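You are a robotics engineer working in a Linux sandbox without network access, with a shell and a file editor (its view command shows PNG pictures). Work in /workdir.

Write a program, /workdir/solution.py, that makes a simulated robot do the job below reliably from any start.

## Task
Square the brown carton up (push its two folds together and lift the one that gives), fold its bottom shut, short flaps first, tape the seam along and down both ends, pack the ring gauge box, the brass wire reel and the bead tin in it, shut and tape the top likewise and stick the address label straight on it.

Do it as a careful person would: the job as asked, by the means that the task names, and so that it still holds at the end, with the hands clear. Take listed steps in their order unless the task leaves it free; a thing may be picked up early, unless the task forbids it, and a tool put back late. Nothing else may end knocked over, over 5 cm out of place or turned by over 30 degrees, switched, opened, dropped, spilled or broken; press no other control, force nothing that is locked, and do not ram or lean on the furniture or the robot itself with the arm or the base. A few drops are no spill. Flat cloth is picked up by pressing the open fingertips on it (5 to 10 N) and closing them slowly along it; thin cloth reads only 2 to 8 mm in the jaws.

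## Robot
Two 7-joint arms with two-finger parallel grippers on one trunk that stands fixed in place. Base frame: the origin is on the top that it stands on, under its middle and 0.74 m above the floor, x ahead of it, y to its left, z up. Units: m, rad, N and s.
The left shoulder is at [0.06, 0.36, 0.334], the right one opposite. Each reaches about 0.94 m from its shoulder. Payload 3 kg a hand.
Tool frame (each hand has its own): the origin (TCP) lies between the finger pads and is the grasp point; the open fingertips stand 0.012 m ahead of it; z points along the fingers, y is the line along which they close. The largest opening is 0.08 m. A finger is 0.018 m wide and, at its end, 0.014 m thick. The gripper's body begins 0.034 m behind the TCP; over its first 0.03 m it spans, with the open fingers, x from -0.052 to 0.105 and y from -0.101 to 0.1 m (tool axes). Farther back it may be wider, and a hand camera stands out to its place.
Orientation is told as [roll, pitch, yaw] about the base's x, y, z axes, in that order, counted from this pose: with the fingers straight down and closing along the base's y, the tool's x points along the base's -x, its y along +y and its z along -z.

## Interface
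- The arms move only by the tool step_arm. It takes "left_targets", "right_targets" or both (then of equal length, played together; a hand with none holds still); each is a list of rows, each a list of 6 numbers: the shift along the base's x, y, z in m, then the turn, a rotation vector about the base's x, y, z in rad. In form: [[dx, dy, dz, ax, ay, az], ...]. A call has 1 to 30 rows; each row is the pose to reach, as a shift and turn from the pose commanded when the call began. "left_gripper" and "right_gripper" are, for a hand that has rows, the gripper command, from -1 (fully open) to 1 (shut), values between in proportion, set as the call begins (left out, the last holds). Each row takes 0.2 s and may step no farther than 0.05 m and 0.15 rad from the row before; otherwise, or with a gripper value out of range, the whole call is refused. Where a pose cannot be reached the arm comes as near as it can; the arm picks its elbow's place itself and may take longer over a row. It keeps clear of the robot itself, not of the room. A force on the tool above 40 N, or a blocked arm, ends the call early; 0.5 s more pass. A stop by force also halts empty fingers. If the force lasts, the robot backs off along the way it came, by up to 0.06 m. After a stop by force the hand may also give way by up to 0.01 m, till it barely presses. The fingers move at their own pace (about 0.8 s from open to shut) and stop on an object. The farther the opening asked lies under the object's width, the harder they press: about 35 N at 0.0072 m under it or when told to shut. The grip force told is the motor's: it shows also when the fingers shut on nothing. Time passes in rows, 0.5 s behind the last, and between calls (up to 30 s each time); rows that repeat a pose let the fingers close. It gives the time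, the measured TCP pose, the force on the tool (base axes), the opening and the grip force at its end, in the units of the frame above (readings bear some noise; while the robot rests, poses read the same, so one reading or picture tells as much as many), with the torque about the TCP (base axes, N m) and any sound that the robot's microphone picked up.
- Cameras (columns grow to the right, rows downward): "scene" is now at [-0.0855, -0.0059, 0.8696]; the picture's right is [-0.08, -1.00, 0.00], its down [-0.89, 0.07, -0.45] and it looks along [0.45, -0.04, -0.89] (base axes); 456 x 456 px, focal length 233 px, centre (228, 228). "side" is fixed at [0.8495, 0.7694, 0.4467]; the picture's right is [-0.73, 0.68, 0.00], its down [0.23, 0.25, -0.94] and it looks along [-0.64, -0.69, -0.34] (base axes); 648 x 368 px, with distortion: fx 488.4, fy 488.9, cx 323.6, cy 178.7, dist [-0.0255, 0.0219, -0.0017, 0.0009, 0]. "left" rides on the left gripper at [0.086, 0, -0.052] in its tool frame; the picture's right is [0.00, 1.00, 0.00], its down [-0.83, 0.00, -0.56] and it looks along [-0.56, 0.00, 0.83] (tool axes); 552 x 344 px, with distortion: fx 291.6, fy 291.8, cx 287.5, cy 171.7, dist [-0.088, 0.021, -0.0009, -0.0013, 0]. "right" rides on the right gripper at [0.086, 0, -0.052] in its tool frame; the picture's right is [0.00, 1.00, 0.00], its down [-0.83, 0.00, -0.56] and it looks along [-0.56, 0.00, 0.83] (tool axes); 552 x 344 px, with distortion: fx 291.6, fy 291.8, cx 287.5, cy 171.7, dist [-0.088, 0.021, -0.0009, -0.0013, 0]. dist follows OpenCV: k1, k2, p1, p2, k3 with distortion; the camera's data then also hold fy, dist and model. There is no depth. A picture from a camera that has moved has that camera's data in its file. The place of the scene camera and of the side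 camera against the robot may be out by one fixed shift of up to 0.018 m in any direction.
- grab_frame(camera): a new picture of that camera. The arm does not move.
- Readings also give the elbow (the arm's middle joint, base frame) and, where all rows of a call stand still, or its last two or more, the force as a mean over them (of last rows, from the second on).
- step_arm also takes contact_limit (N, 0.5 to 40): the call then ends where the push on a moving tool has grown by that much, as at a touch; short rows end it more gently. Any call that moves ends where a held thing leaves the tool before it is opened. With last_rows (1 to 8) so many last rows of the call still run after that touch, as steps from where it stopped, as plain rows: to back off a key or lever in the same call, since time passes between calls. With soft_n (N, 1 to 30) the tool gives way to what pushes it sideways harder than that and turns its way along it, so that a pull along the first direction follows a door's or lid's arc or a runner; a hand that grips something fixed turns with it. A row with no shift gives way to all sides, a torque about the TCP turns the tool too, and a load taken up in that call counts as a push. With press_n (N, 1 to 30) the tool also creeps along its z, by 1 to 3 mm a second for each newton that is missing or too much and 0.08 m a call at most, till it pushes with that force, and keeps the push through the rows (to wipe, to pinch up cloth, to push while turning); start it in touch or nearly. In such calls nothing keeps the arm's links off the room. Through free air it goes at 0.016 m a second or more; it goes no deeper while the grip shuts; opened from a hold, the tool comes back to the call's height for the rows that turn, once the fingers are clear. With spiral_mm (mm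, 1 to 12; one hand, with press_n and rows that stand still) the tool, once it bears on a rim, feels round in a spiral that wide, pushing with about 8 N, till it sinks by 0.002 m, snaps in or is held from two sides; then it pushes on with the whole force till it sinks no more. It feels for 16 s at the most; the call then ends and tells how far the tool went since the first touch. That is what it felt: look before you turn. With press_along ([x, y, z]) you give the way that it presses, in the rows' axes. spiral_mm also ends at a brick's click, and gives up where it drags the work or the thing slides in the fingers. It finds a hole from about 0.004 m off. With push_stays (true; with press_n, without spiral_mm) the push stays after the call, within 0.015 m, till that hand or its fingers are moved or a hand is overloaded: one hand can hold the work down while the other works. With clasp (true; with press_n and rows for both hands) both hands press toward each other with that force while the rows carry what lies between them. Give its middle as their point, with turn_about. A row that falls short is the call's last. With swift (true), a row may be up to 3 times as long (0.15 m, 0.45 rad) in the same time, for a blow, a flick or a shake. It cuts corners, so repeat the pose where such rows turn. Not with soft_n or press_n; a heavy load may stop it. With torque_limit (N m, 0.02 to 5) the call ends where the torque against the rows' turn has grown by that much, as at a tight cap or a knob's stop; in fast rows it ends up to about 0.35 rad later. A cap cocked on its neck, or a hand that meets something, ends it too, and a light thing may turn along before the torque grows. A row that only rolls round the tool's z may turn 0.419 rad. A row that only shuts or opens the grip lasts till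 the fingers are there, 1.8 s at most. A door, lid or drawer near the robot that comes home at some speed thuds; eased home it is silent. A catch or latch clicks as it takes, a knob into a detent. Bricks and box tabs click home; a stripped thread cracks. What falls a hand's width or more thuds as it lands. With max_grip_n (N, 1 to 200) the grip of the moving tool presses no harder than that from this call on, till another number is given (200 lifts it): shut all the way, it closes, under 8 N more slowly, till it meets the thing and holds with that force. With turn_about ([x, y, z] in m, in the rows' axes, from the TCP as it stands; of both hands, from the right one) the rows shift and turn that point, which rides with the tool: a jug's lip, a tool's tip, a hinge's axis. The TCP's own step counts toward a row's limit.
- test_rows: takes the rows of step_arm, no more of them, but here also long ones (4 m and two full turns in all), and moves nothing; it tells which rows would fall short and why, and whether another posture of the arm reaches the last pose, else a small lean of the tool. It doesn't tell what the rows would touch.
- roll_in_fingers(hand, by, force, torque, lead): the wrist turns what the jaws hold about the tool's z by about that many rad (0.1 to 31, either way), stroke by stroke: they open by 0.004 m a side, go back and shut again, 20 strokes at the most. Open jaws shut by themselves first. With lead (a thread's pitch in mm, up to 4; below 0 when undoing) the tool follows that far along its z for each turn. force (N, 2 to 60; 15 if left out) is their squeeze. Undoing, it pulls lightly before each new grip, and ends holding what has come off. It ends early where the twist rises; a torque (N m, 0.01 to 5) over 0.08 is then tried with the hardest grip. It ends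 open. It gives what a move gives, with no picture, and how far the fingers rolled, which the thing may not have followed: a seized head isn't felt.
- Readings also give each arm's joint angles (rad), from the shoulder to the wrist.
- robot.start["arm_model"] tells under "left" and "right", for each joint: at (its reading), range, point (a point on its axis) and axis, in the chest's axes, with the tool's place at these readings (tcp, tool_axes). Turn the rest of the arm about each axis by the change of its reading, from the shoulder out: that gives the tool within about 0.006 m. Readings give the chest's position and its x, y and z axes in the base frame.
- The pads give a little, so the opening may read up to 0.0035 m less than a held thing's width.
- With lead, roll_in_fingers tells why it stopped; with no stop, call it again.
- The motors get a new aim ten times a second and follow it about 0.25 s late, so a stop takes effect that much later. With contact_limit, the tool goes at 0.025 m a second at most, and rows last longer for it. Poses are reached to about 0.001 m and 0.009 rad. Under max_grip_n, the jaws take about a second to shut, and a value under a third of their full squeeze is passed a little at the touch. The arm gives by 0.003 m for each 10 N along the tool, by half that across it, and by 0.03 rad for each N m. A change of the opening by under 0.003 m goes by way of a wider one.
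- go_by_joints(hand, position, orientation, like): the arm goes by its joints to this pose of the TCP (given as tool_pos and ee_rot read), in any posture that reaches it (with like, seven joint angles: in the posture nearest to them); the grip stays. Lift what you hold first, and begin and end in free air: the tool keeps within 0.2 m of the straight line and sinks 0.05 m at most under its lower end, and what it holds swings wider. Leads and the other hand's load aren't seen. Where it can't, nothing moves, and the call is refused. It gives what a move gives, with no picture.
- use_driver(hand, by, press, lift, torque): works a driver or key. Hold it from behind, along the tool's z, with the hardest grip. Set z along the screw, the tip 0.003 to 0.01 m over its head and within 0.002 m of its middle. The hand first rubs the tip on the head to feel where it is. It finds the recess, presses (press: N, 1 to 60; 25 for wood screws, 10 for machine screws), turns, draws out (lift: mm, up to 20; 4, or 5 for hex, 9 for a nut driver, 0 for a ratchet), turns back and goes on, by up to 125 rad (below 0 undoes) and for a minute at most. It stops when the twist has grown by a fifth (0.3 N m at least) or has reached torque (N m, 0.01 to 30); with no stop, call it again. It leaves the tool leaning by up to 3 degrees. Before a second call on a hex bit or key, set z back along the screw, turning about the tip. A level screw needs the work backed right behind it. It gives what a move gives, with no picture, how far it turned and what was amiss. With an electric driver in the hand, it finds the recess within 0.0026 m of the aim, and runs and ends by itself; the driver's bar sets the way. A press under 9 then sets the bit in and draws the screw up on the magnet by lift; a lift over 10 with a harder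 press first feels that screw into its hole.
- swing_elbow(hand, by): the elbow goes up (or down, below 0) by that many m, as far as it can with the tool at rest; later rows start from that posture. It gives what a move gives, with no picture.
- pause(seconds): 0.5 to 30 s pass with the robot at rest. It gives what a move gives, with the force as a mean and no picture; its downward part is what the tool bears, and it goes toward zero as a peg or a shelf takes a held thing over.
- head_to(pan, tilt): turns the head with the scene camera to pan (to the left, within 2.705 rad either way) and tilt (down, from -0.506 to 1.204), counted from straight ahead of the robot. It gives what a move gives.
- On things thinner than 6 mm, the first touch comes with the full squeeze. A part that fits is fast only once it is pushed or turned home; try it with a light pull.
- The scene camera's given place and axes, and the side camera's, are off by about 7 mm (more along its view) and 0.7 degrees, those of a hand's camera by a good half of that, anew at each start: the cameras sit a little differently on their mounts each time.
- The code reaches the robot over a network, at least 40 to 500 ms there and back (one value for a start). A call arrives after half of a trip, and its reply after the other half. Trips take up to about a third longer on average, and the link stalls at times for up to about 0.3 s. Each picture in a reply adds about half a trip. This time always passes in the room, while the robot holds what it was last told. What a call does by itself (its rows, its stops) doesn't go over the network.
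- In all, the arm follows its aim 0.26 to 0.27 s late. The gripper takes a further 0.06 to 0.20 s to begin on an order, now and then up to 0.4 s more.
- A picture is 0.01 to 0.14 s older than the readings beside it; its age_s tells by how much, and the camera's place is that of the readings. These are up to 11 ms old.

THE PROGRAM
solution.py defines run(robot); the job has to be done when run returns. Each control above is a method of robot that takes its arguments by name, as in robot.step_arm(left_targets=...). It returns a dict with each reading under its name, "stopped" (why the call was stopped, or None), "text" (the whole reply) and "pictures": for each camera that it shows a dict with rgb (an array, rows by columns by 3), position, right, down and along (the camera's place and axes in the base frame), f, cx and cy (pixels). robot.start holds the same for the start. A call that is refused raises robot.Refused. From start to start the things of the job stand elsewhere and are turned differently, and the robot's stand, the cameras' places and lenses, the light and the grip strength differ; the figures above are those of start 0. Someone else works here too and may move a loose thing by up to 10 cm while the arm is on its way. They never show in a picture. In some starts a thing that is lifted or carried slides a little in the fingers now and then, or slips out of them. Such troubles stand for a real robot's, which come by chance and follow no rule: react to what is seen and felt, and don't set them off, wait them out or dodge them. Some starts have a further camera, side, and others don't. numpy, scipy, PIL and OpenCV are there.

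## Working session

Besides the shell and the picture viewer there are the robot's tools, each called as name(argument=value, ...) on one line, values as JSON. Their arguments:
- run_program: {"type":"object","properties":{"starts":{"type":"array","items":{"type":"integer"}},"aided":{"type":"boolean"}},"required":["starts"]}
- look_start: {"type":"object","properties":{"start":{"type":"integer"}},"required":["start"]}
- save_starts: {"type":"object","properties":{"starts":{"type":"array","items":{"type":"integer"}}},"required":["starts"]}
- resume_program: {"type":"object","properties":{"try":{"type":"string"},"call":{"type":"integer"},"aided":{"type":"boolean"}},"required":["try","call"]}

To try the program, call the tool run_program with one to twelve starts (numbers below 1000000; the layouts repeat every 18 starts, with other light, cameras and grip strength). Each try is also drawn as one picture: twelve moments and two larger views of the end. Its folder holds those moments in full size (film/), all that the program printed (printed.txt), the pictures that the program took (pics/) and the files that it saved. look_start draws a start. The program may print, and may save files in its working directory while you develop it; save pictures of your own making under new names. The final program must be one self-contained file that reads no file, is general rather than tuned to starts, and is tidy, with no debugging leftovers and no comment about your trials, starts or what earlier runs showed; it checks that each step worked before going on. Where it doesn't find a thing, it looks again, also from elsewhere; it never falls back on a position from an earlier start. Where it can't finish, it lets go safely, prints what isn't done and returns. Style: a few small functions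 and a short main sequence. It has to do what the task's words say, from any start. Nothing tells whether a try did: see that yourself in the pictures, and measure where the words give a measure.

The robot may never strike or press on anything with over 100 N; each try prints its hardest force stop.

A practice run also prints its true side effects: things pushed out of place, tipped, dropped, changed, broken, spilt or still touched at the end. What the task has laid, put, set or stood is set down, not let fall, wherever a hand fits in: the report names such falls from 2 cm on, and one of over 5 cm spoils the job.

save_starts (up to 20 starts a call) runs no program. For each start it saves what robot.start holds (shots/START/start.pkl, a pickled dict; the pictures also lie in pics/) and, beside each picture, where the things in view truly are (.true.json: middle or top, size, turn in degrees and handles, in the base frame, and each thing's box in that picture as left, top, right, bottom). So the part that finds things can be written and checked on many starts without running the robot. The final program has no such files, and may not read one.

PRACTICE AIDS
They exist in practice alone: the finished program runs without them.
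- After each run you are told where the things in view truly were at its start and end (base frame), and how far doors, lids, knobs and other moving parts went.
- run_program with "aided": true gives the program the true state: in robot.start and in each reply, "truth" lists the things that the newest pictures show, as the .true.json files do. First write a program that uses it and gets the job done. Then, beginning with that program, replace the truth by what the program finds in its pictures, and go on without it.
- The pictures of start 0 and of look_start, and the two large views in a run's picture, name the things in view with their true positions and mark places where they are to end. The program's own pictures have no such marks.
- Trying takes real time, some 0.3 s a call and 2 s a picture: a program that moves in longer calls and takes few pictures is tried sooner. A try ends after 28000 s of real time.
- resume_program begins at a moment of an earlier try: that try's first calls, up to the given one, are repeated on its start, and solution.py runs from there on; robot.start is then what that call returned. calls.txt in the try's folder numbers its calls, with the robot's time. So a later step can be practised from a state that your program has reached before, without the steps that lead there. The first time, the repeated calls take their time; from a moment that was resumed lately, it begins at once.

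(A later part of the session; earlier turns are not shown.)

```bash
cd /workdir; cat src/40_shut.py src/50_turn.py
```

```text
# ---------------------------------------------------------------- shutting and taping
# The frame of the standing carton lies on the table under its middle, with x forward and y along the seam.

ROLLER = 0.012
ON_GUN = tool(0.182, -0.0255, 0, pitch=25)
ON_ROLLER = at(0, -0.0067) @ ON_GUN
GUN_UPRIGHT = ry(-90) @ rx(180)
GUN_CARRIED = {'left': tool(0.55, 0.5, 0.22, pitch=25, yaw=-20), 'right': tool(0.55, -0.42, 0.36, roll=15, yaw=-60)}
GUN_TURNED = {'left': tool(0.5, 0.45, 0.33, pitch=25, yaw=-170), 'right': tool(0.6, -0.38, 0.38, roll=42, pitch=-56, yaw=36)}


def shifted(box, pose, x=0.0, y=0.0, z=0.0):
    """The pose, shifted along the carton's axes."""
    return at(*box[:3, :3] @ (x, y, z)) @ pose


def on_flap(outward, hinge, angle, lever, turn, opening=0.0):
    """The fingertips against the outside of a flap that is folded in by that angle."""
    along, normal = Z * cos(angle) - outward * sin(angle), outward * cos(angle) + Z * sin(angle)
    return touching(hinge + lever * along + CARD * normal, normal, turn, opening)


def fold_short_flaps(rig, box, rim):
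    """Bends both short flaps in at once, past level, since they spring back."""
    def move(steps):
        rig.follow({hand: [box @ at(x, side * y, z) @ on_flap(side * Y, np.array([-0.017, side * LONG / 2, rim - CARD]), angle, 0.035, tool(roll=-38 * side, pitch=23))
                           for angle, x, y, z in steps] for hand, side in SIDE.items()}, grip=0)

    box, ahead = box @ rz(rig.either(0, 180)), rig.either(0.08, 0)
    move([(0, ahead, 0.04, 0.06), (0, 0.75 * ahead, 0.03, 0), (0, 0, 0.012, 0)])
    move([(angle, 0, 0, 0) for angle in (*range(0, 126, 5), *[125] * 8, *range(115, 54, -15))] + [(55, ahead / 4, 0.02, 0.06), (55, ahead, 0.03, 0.09)])


def fold_long_flaps(rig, box, flaps):
    """Folds the front flap and the back flap down; the right hand stays on the seam."""
    def front(angle):
        pitch = np.interp(angle, [-70, 0], [rig.either(70, 32), 32])
        lever = np.interp(angle, [0, 45], [0.058, 0.052]) + 0.009 * np.clip(6 * cos(angle + pitch), -1, 1)
        return box @ on_flap(X, np.array([WIDE / 2, 0.055, rim]), angle, lever, tool(pitch=pitch, yaw=180), 0.05)

    def back(angle):
        crosswise = tool(roll=10, pitch=np.interp(angle, [25, 86], [12, 0]), yaw=90)
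        return pushed @ on_flap(-X, np.array([-WIDE / 2, -0.082, rim]), angle, 0.06, crosswise, 0.016)

    rim, first = flaps.rim, min(flaps.front, 15) - 14
    pushed = box @ at(-0.004 * (rim == UPSIDE_DOWN))
    hold, aside = box @ tool(-0.036, 0, rim + 0.006, pitch=-6), box @ tool(-0.035, -0.07, rim + 0.1, pitch=-6)
    outside = shifted(box, front(first), rig.either(0.06, 0.02))
    ready = raised(rig.either(outside, front(-14)), 0.08)
    down, up = ([raised(hold, 0.03), hold], [raised(hold, 0.03), aside]) if first < 0 else ([aside], [aside])
    rig.move([box @ tool(rig.either(0.24, 0.1), 0.25, rim + 0.2, pitch=25, yaw=rig.either(0, 180)), ready],
             [None, raised(hold, 0.1)], grip={rig.left: 0.05, rig.right: OPEN})
    rig.posture(rig.left, ready, 'front flap')
    rig.posture(rig.right, raised(hold, 0.1), 'short flaps')
    rig.move([raised(outside, 0.08), outside, front(first)], [None, *down], step=0.012)
    rig.go(rig.left, *[front(angle) for angle in np.arange(68, first, -4)[::-1]])
    rig.go(rig.right, *up, step=0.025)
    rig.go(rig.left, *[front(angle) for angle in range(72, 89, 4)])
    rig.go(rig.right, raised(back(-22), 0.05), grip=0.016)
    rig.posture(rig.right, raised(back(-22), 0.05), 'back flap')
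    rig.press(rig.left, 22)
    seam = pushed @ touching((0, -0.082, rim + CARD + 0.002), Z, tool(roll=10, yaw=90))
    rig.go(rig.right, *[back(angle) for angle in range(-22, 87, 4)], seam, step=0.01)
    rig.press(rig.right, 20)
    rig.go(rig.left, shifted(box, rig.pose(rig.left), 0.03, 0.03, 0.08), box @ viewpoint(Z * rim, 0.3, roll=-38, pitch=rig.either(14, -6), yaw=-80), grip=OPEN)
    stages = [flaps] if flaps.taped else [Standing(rim, *angles, 90) for angles in ((90, 90), (90, 47), (47, 90))]
    flaps = recognise(rig, [rig.view(rig.left)], stages, 0.03)
    require(flaps and flaps.front == flaps.back, 'the long flaps are not held down')


def take_gun(rig):
    rig.park(rig.left)
    grip = close_in(rig, rig.left, 'tape gun', 0.38, lambda gun: [eased(rig.left, gun @ ON_GUN, 0.08, 0.12), backed(gun @ ON_GUN, 0.06)], OPEN) @ ON_GUN
    rig.go(rig.left, grip, step=0.015)
    require(0.012 < rig.grip(rig.left, 0) < 0.03, 'the tape gun is not in the fingers')
    rig.held[rig.left] = 'tape gun'
    rig.taken.setdefault('tape gun', grip)
    rig.go(rig.left, eased(rig.left, grip, 0.01, 0.02), eased(rig.left, grip, 0.05, 0.1), GUN_CARRIED[rig.left])


def fetch_gun(rig):
    take_gun(rig)
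    rig.posture(rig.left, GUN_CARRIED[rig.left], 'gun out')
    rig.go(rig.left, GUN_TURNED[rig.left])
    rig.posture(rig.left, GUN_TURNED[rig.left], 'taping')


def put_down(rig, hand):
    """Sets the held thing down where the hand took it."""
    grip = rig.taken[rig.held[hand]]
    rig.go(hand, eased(hand, grip, 0.05, 0.1), eased(hand, grip, 0.01, 0.03), raised(grip, 0.015))
    rig.go(hand, raised(grip, -0.008), step=0.002, contact_limit=4)
    rig.grip(hand, min(rig.opening(hand) + 0.025, OPEN))
    del rig.held[hand]
    rig.go(hand, backed(grip, 0.05), eased(hand, grip, 0.08, 0.16))


def return_gun(rig):
    if rig.left not in rig.held:
        take_gun(rig)
    else:
        rig.go(rig.left, GUN_TURNED[rig.left], GUN_CARRIED[rig.left])
        rig.posture(rig.left, GUN_CARRIED[rig.left], 'gun back')
    put_down(rig, rig.left)
    rig.things['tape gun'] = rig.taken['tape gun'] @ inv(ON_GUN)


def tape_seam(rig, box, rim):
    """Rolls the gun up the left end, along the seam and down the right end, and cuts the tape there."""
    top = rim + 0.002
    level = top + ROLLER

    def gun(y, z, lean):
        return box @ at(0, y, z) @ rx(lean) @ GUN_UPRIGHT @ ON_ROLLER

    def roller():
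        return place(inv(box) @ rig.aim(rig.left) @ inv(ON_ROLLER))[1:]

    def roll(points, toward, force=8, **options):
        along = box[:3, :3] @ toward
        rig.go(rig.left, *[gun(*point) for point in points], step=0.005, swing=2.5, press_n=force, press_along=along.tolist(), **options)
        return roller()

    def line(start, end):
        return np.linspace(start, end, 12)

    rig.go(rig.left, gun(0.2, top + 0.02, -10), gun(0.175, top - 0.04, -42), gun(0.145, top - 0.058, -48))
    require(not rig.go(rig.left, gun(0.1, top - 0.058, -48), step=0.002, contact_limit=3), 'the roller does not meet the carton')
    y, z = roller()
    near, far = y - ROLLER + 0.002, y - ROLLER - LONG - 2 * CARD
    roll([(y, z, -48)] * 12 + [(y, top - 0.002, -48)], -Y, 9)
    rig.go(rig.left, *[gun(near + 0.013 * cos(a), top + 0.015 * sin(a), min(a / 6 - 48, -36)) for a in range(10, 111, 20)], step=0.004)
    y, z = roll([(near - 0.005, level + 0.002, -36)] * 6, -Z)
    roll(line((y, z, -36), (0.045, z, -15)), -Z, push_stays=True)
    hold_back_flap(rig, box, top)
    y, z = roller()
    y, z = roll(line((y, z, -15), (-0.03, z, 20)), -Z)
    roll(line((y, z, 20), (far + 0.003, z, 62)), -Z)
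    rig.go(rig.left, *[gun(far - 0.015 * sin(a), top + 0.013 * cos(a), 61 + a / 10) for a in range(10, 111, 20)], step=0.004)
    y, z = roller()
    y, z = roll([(y, z, 73)] * 15 + [(y, top - 0.064, 73)], Y, 9)
    roll([*line((y, z, 73), (y, z, 45)), *line((y, z, 45), (y - 0.016, z, 25))], Y, 6)
    rig.go(rig.left, gun(-0.16, z, 25), step=0.01)
    rig.go(rig.left, gun(-0.17, top + 0.05, 25), shifted(box, gun(-0.1, top + 0.06, 10), 0.12), shifted(box, gun(0.2, top + 0.04, 0), 0.1))
    rig.go(rig.right, raised(rig.pose(rig.right), 0.04), box @ tool(0.05, -0.04, rim + 0.12), box @ tool(0.2, -0.25, rim + 0.15))


def hold_back_flap(rig, box, top):
    """Takes the right hand off the seam, out of the gun's way, and holds the carton down by its back flap."""
    hold = box @ touching((-0.066, -0.032, top + 0.005), Z, tool(pitch=-26))
    rig.go(rig.right, shifted(box, rig.pose(rig.right), 0, -0.02, 0.04), box @ tool(-0.02, -0.1, top + 0.06), grip=OPEN)
    rig.posture(rig.right, box @ tool(-0.02, -0.1, top + 0.06), 'beside the gun')
    rig.go(rig.right, box @ tool(-0.06, -0.07, top + 0.055, pitch=-14), raised(hold, 0.025), hold)
    rig.press(rig.right, 20)


def tape_shows(view, box, rim, side):
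    """Whether the view shows tape, redder than the card beside it, down that end and along that half of the seam."""
    def redness(across, stretch):
        return np.median(view.tones(box, [(x, side * y, z) for x in across for y, z in np.linspace(*stretch, 5)])[:, :2].sum(axis=1))
    down = [[(LONG / 2 + CARD, rim - depth), (LONG / 2 + CARD, rim - depth - 0.012)] for depth in (0.012, 0.024, 0.036)]
    along = [[(y, rim), (y + 0.02, rim)] for y in (0, 0.02, 0.04, 0.06, 0.08)]
    return all(redness((-0.01, 0, 0.01), stretch) - redness((-0.05, -0.04, 0.04, 0.05), stretch) > 0.13 for stretch in down + along)


def shut_and_tape(rig):
    flaps = look_at_carton(rig)
    rim = flaps.rim
    if flaps.front <= 0:
        rig.stages.append(flaps._replace(short=62))
        fold_short_flaps(rig, rig.box, rim)
        flaps = look_at_carton(rig)
        require(flaps.short > 0, 'the short flaps are not folded in')
    rig.stages += [Standing(rim, 47, 0, 85), Standing(rim, 47, 47, 85)]
    fold_long_flaps(rig, rig.box, flaps)
    require(attempt(rig, fetch_gun, [rig.left]), 'the tape gun is not in the hand')
    rig.stages = [Standing(rim, 47, 47, 85), Standing(rim, 90, 90, 90, True)]
    tape_seam(rig, rig.box, rim)
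    require(attempt(rig, return_gun, [rig.left]), 'the tape gun is not back in its place')
    rig.park(*SIDE)
    require(look_at_carton(rig, roll=40).taped and all(tape_shows(rig.views[hand], rig.box, rim, side)
                                                      for hand, side in ((rig.left, 1), (rig.right, -1))),
            'the tape does not cover the seam and both ends')


# ---------------------------------------------------------------- turning over

def lay_down(rig):
    """Clasps the upside-down carton by its ends and lays it on its back wall."""
    def hands(frame, half_span):
        return [frame @ at(0.058, side * half_span, 0.138) @ ry(rig.either(110, 50)) @ tool(roll=-rig.either(20, 25) * side, yaw=-90 * side)
                for side in (1, -1)]

    def move(frames, half_span, **options):
        return rig.move(*zip(*[hands(frame, half_span) for frame in frames]), **options)

    def turned(angle, x, z):
        return rig.bed @ at(x, 0, z) @ ry(-angle) @ at(z=WALL / 2 - UPSIDE_DOWN)

    if isinstance(look_at_carton(rig), Lying):
        return
    box, lying, ahead = rig.box, turned(90, 0, WIDE / 2 + CARD), rig.either(0.12, 0)
    rig.park(*SIDE)
    move([box @ at(*rig.either((0.12, 0, 0.14), (-0.05, 0, 0.12)))], 0.17, grip=0.034)
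    for hand, pose, purpose in zip((rig.left, rig.right), hands(box @ at(0.8 * ahead, 0, 0.04), 0.15), ('left end', 'right end')):
        rig.posture(hand, pose, purpose)
    move([box @ at(ahead / 2), box], 0.135, step=0.02)
    move([box], 0.126)
    rig.stages.append(SQUARE._replace(taped=True))
    rig.move([None] * 8, [None], clasp=True, press_n=10)
    half_span = np.linalg.norm(place(rig.aim(rig.left)) - place(rig.aim(rig.right))) / 2
    turning = [turned(angle, ahead / 4, 0.15) for angle in (10, 30, 50, 70, 90)]
    move([raised(box, 0.02), *turning, raised(lying, 0.009)], half_span, clasp=True, press_n=10, step=0.02, swing=5)
    move([raised(lying, 0.001)], half_span, step=0.002)
    move([lying], 0.14)
    move([turned(90, 0.08, 0.19)], 0.16)
    rig.park(*SIDE)
    rig.box = rig.bed
    require(isinstance(look_at_carton(rig), Lying), 'the carton does not lie on its side')


def splay_front_flap(rig):
    """Holds the carton by its back flap and bends the front flap far out, so that a hand fits in."""
    def inside(angle):
        pitch = np.interp(angle, [-120, -60, 0], [35, 10, 5])
        along, normal = Z * cos(angle) - X * sin(angle), -X * cos(angle) - Z * sin(angle)
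        return box @ touching(np.array([WIDE / 2, 0.045, UPRIGHT]) + 0.058 * along, normal, tool(pitch=pitch, yaw=180), 0.04)

    if look_at_carton(rig).front < 0:
        return
    box = rig.box
    grip = box @ tool(-WIDE / 2 - CARD / 2, -0.05, UPRIGHT + FLAP - 0.006, roll=10, yaw=90)
    rig.park(*SIDE)
    rig.go(rig.right, backed(grip, 0.08), grip=0.03)
    rig.go(rig.right, grip, step=0.015)
    require(rig.grip(rig.right, 0) > 0.0003, 'the back flap is not in the fingers')
    rig.press(rig.right, 15)
    rig.stages.append(Standing(UPRIGHT, SPLAY, 0, 0))
    rig.go(rig.left, shifted(box, inside(10), rig.either(0.08, 0), 0.08, 0.12), raised(inside(10), 0.05), grip=0.04)
    rig.posture(rig.left, raised(inside(10), 0.05), 'splaying')
    rig.go(rig.left, *[inside(angle) for angle in range(10, -129, -6)], step=0.012)
    rig.call('pause', seconds=8)
    rig.go(rig.left, *[inside(angle) for angle in range(-120, -49, 10)], shifted(box, inside(-50), 0.04, 0.04, 0.1))
    rig.grip(rig.right, 0.03)
    rig.go(rig.right, backed(grip, 0.06))
    rig.park(*SIDE)
    require(look_at_carton(rig).front < 0, 'the front flap does not stay out')
```

```bash
cd /workdir; cat src/60_pack.py src/70_label.py src/90_main.py; ls dev
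```

```text
# ---------------------------------------------------------------- packing
# The hand fits only into the carton's middle, so the box goes on the floor there and the round things on the box.

PLACES = {'ring gauge box': (0.033, 0.047, 19), 'brass wire reel': (0.0455, 0.057, 20), 'bead tin': (-0.0075, 0.059, 7)}


def grip_on(rig, name):
    """The best way to take a thing: clear of its neighbours, within reach, and leaned as it will be set down."""
    item, (length, width, height) = rig.things[name], ITEMS[name]
    obstacles = FIXED_PARTS + feeder(rig) + [(rig.things[other], ITEMS[other], 0) for other in ITEMS if other != name and other in rig.things]
    obstacles.append((rig.box, (WIDE + 0.01, LONG + 0.01, 0.37), 0))
    turns = range(0, 360, 15) if length == width else [heading(item), heading(item) + 180]
    grips = [(at(*place(item)[:2], 0.004 + height) @ rz(turn) @ tool((width - length) * 0.3, pitch=pitch), pitch)
             for turn in turns for pitch in range(-4, 39, 6)]

    def merit(choice):
        pose, pitch = choice
        room = min(clearance(way, width + 0.016, obstacles) for way in (pose, backed(pose, 0.05)))
        return min(room, 0.012) + ease('right', pose) - abs(pitch - PLACES[name][2]) / 5e3
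    return max(grips, key=merit)[0]


def see_items(rig):
    tray = rig.things['tray'] if 'tray' in rig.things else search(rig, 'right', 'tray')
    rig.go('right', over(place(tray), 0.4, 'right'), grip=OPEN)
    rig.posture('right', rig.pose('right'), 'picking')
    find_items(rig, rig.view('right'))


def pick(rig, name):
    width = ITEMS[name][1]
    for _ in range(5):
        see_items(rig)
        if name not in rig.things:
            look_at(rig, 'right', name, 0.35)
        grip = grip_on(rig, name)
        if clearance(grip, width, feeder(rig)) < 0.008 and 'tray' not in rig.homes:
            label = rig.things['address label']
            slide(rig, 'left', 'tray', shifted(label, rig.things['tray'], 0.18 - place(inv(label) @ grip)[0]))
            continue
        rig.go('right', eased('right', backed(grip, 0.08), 0.04, 0.12), backed(grip, 0.08))
        if not stays(rig, 'right', name):
            continue
        grip = grip_on(rig, name)
        rig.go('right', backed(grip, 0.04), grip=width + 0.016)
        if rig.go('right', grip, step=0.004, contact_limit=5) and abs(rig.grip('right', 0) - width) < 0.006:
            rig.held['right'], rig.taken[name] = name, grip
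            rig.go('right', backed(grip, 0.04), eased('right', backed(grip, 0.04), 0.05, 0.17))
            return
        rig.grip('right', width + 0.02)
        rig.go('right', backed(rig.pose('right'), 0.08))
    raise Trouble(f'the {name} is not in the fingers')


def in_carton(rig, name, height):
    """The right hand at that height over a thing's place in the carton; it just fits between the carton's ends."""
    x, _, pitch = PLACES[name]
    return rig.box @ at(x, -0.003, height) @ rx(-3) @ rz(180) @ tool(pitch=pitch)


def stow(rig, name):
    height = PLACES[name][1]
    rig.go('right', in_carton(rig, name, 0.24), in_carton(rig, name, 0.17))
    require(rig.go('right', in_carton(rig, name, height + 0.02), step=0.005, contact_limit=6), 'the hand does not go into the carton')
    rig.go('right', in_carton(rig, name, height), step=0.002, contact_limit=3)
    rig.grip('right', ITEMS[name][1] + 0.014)
    del rig.held['right']
    rig.go('right', in_carton(rig, name, 0.17), step=0.02)


def is_packed(rig, name):
    rig.go('right', in_carton(rig, name, 0.24))
    return fit([rig.view('right')], MODELS[name][0], rig.box @ at(z=0.035), (0.06, 0.09, 0.016, 180, 0), 8000)[1] > FOUND


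def pack(rig):
    look_at_carton(rig)
    rig.park('left')
    for name in ITEMS:
        if name not in rig.packed and not (name in rig.taken and is_packed(rig, name)):
            pick(rig, name)
            stow(rig, name)
            require(is_packed(rig, name), f'the {name} is not in the carton')
        rig.things.pop(name, None)
        rig.packed.add(name)
    rig.park(*SIDE)


# ---------------------------------------------------------------- the label
# Its frame lies in its middle, with x toward the end that stands out of the feeder.

def on_label(rig, label, x, z):
    """The right hand, pinching the label's end."""
    return label @ tool(x, 0, z, pitch=50, yaw=90) @ ry(rig.either(45, 0))


def take_label(rig):
    rig.park('left')
    label = close_in(rig, 'right', 'address label', 0.3, lambda seen: [on_label(rig, seen, rig.either(0.15, 0.08), 0.11), on_label(rig, seen, 0.09, 0.014)], 0.04)
    rig.go('right', on_label(rig, label, 0.049, 0.014), step=0.008)
    rig.grip('right', 0)
    rig.go('right', on_label(rig, label, 0.055, 0.03), on_label(rig, label, 0.075, 0.06), step=0.004)
    rig.go('right', on_label(rig, label, rig.either(0.12, 0.06), 0.16), step=0.02)


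def stick_label(rig):
    """Lays the label on the front flap with the right hand and presses it on with the left, from its free end."""
    def finger(x, z):
        return goal @ touching((x, 0, z), Z, tool(pitch=-18, roll=-29 * side))

    side = SIDE[rig.left]
    goal = rig.box @ at(0.033, -0.02 * side, UPRIGHT) @ rz(-90 * side)
    aside = shifted(rig.box, finger(-0.045, 0.08), 0.03, 0.16 * side, 0.1)
    take_label(rig)
    rig.go('right', on_label(rig, goal, 0.05, 0.16), on_label(rig, goal, 0.016, 0.1), step=0.02, swing=5)
    rig.go('left', aside, grip=0)
    hanging = goal @ at(0.016, 0, 0.1) @ ry(-51) @ at(-0.055)
    require(fit([rig.view('left')], label_model(False), hanging, (0.02, 0.02, 0.02, 15, 0), 4000)[1] > FOUND, 'the label is not in the fingers')
    rig.go('right', on_label(rig, goal, 0.016, 0.087), on_label(rig, goal, 0.032, 0.065), on_label(rig, goal, 0.042, 0.045), step=0.004)
    rig.go('left', shifted(rig.box, finger(-0.08, 0.06), 0.05), finger(-0.05, 0.025), finger(-0.045, 0.008), finger(-0.045, 0.003))
    rig.press('left', 10)
    rig.grip('right', 0.01)
    rig.go('right', on_label(rig, goal, 0.075, 0.04), step=0.003)
    rig.go('right', viewpoint(place(goal), 0.33, roll=47, pitch=rig.either(20, 0), yaw=heading(goal) + 90))
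    for x in (-0.025, -0.005, 0.015, 0.032, 0.048):
        rig.go('left', raised(rig.pose('left'), 0.012), finger(x, 0.012), finger(x, 0.003))
        rig.press('left', 10)
    rig.go('left', aside)
    label, score = fit([rig.view('right')], label_model(False), goal, (0.04, 0.04, 0, 25, 0), 4000)
    rig.park(*SIDE)
    if score < FOUND or apart(label, goal)[1] > 6:
        print('the label does not lie straight on the carton')


# ---------------------------------------------------------------- the job

def let_go(rig, hands):
    """Sets down what the hands hold, draws them back and parks them."""
    for hand in hands:
        if hand not in rig.held:
            rig.go(hand, backed(rig.pose(hand), 0.003), *[None] * 4, grip=min(rig.opening(hand) + 0.016, OPEN))
        clear = backed(rig.pose(hand), 0.05)
        with suppress(Trouble):
            rig.go(hand, clear, raised(clear, max(0.3 - clear[2, 3], 0.03)), step=0.015)
    for hand in hands:
        if rig.held.get(hand) == 'tape gun':
            return_gun(rig)
        elif hand in rig.held:
            put_down(rig, hand)
        rig.park(hand)


def attempt(rig, step, hands=('right', 'left')):
    """Does a step; after a trouble the hands let go and the step starts again with a new look."""
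    for _ in range(4):
        try:
            step(rig)
            return True
        except (Trouble, rig.robot.Refused) as trouble:
            print(f'{step.__name__}: {trouble}')
        for order in (hands, hands[::-1], hands):
            try:
                let_go(rig, order)
                break
            except (Trouble, rig.robot.Refused) as trouble:
                print(f'letting go: {trouble}')
    return False


STEPS = [survey, make_room, square_up, stand_up, shut_and_tape, lay_down, stand_up, splay_front_flap, pack, shut_and_tape, stick_label, put_back]


def run(robot):
    rig = Rig(robot)
    for done, step in enumerate(STEPS):
        if not attempt(rig, step):
            print('not done:', ', '.join(step.__name__.replace('_', ' ') for step in STEPS[done:]))
            return
    print('the carton is packed, taped and labelled')
L.sh
__pycache__
aid.py
box.py
calib.py
calls046.pkl
crop.py
data.py
dry.py
drypack.py
ed.py
envs.py
ev.py
ev2.py
ev3.py
fit.py
geo.py
grid.py
kin.py
lib.py
mk.py
mont.py
off.py
opt1.py
opt2.py
pk.py
plan.py
real.py
real2.py
rows.py
scen.py
sight.py
stroke.py
t1.py
t2.py
t3.py
t7.py
v.sh
vis.py
vk.py
why.py
```

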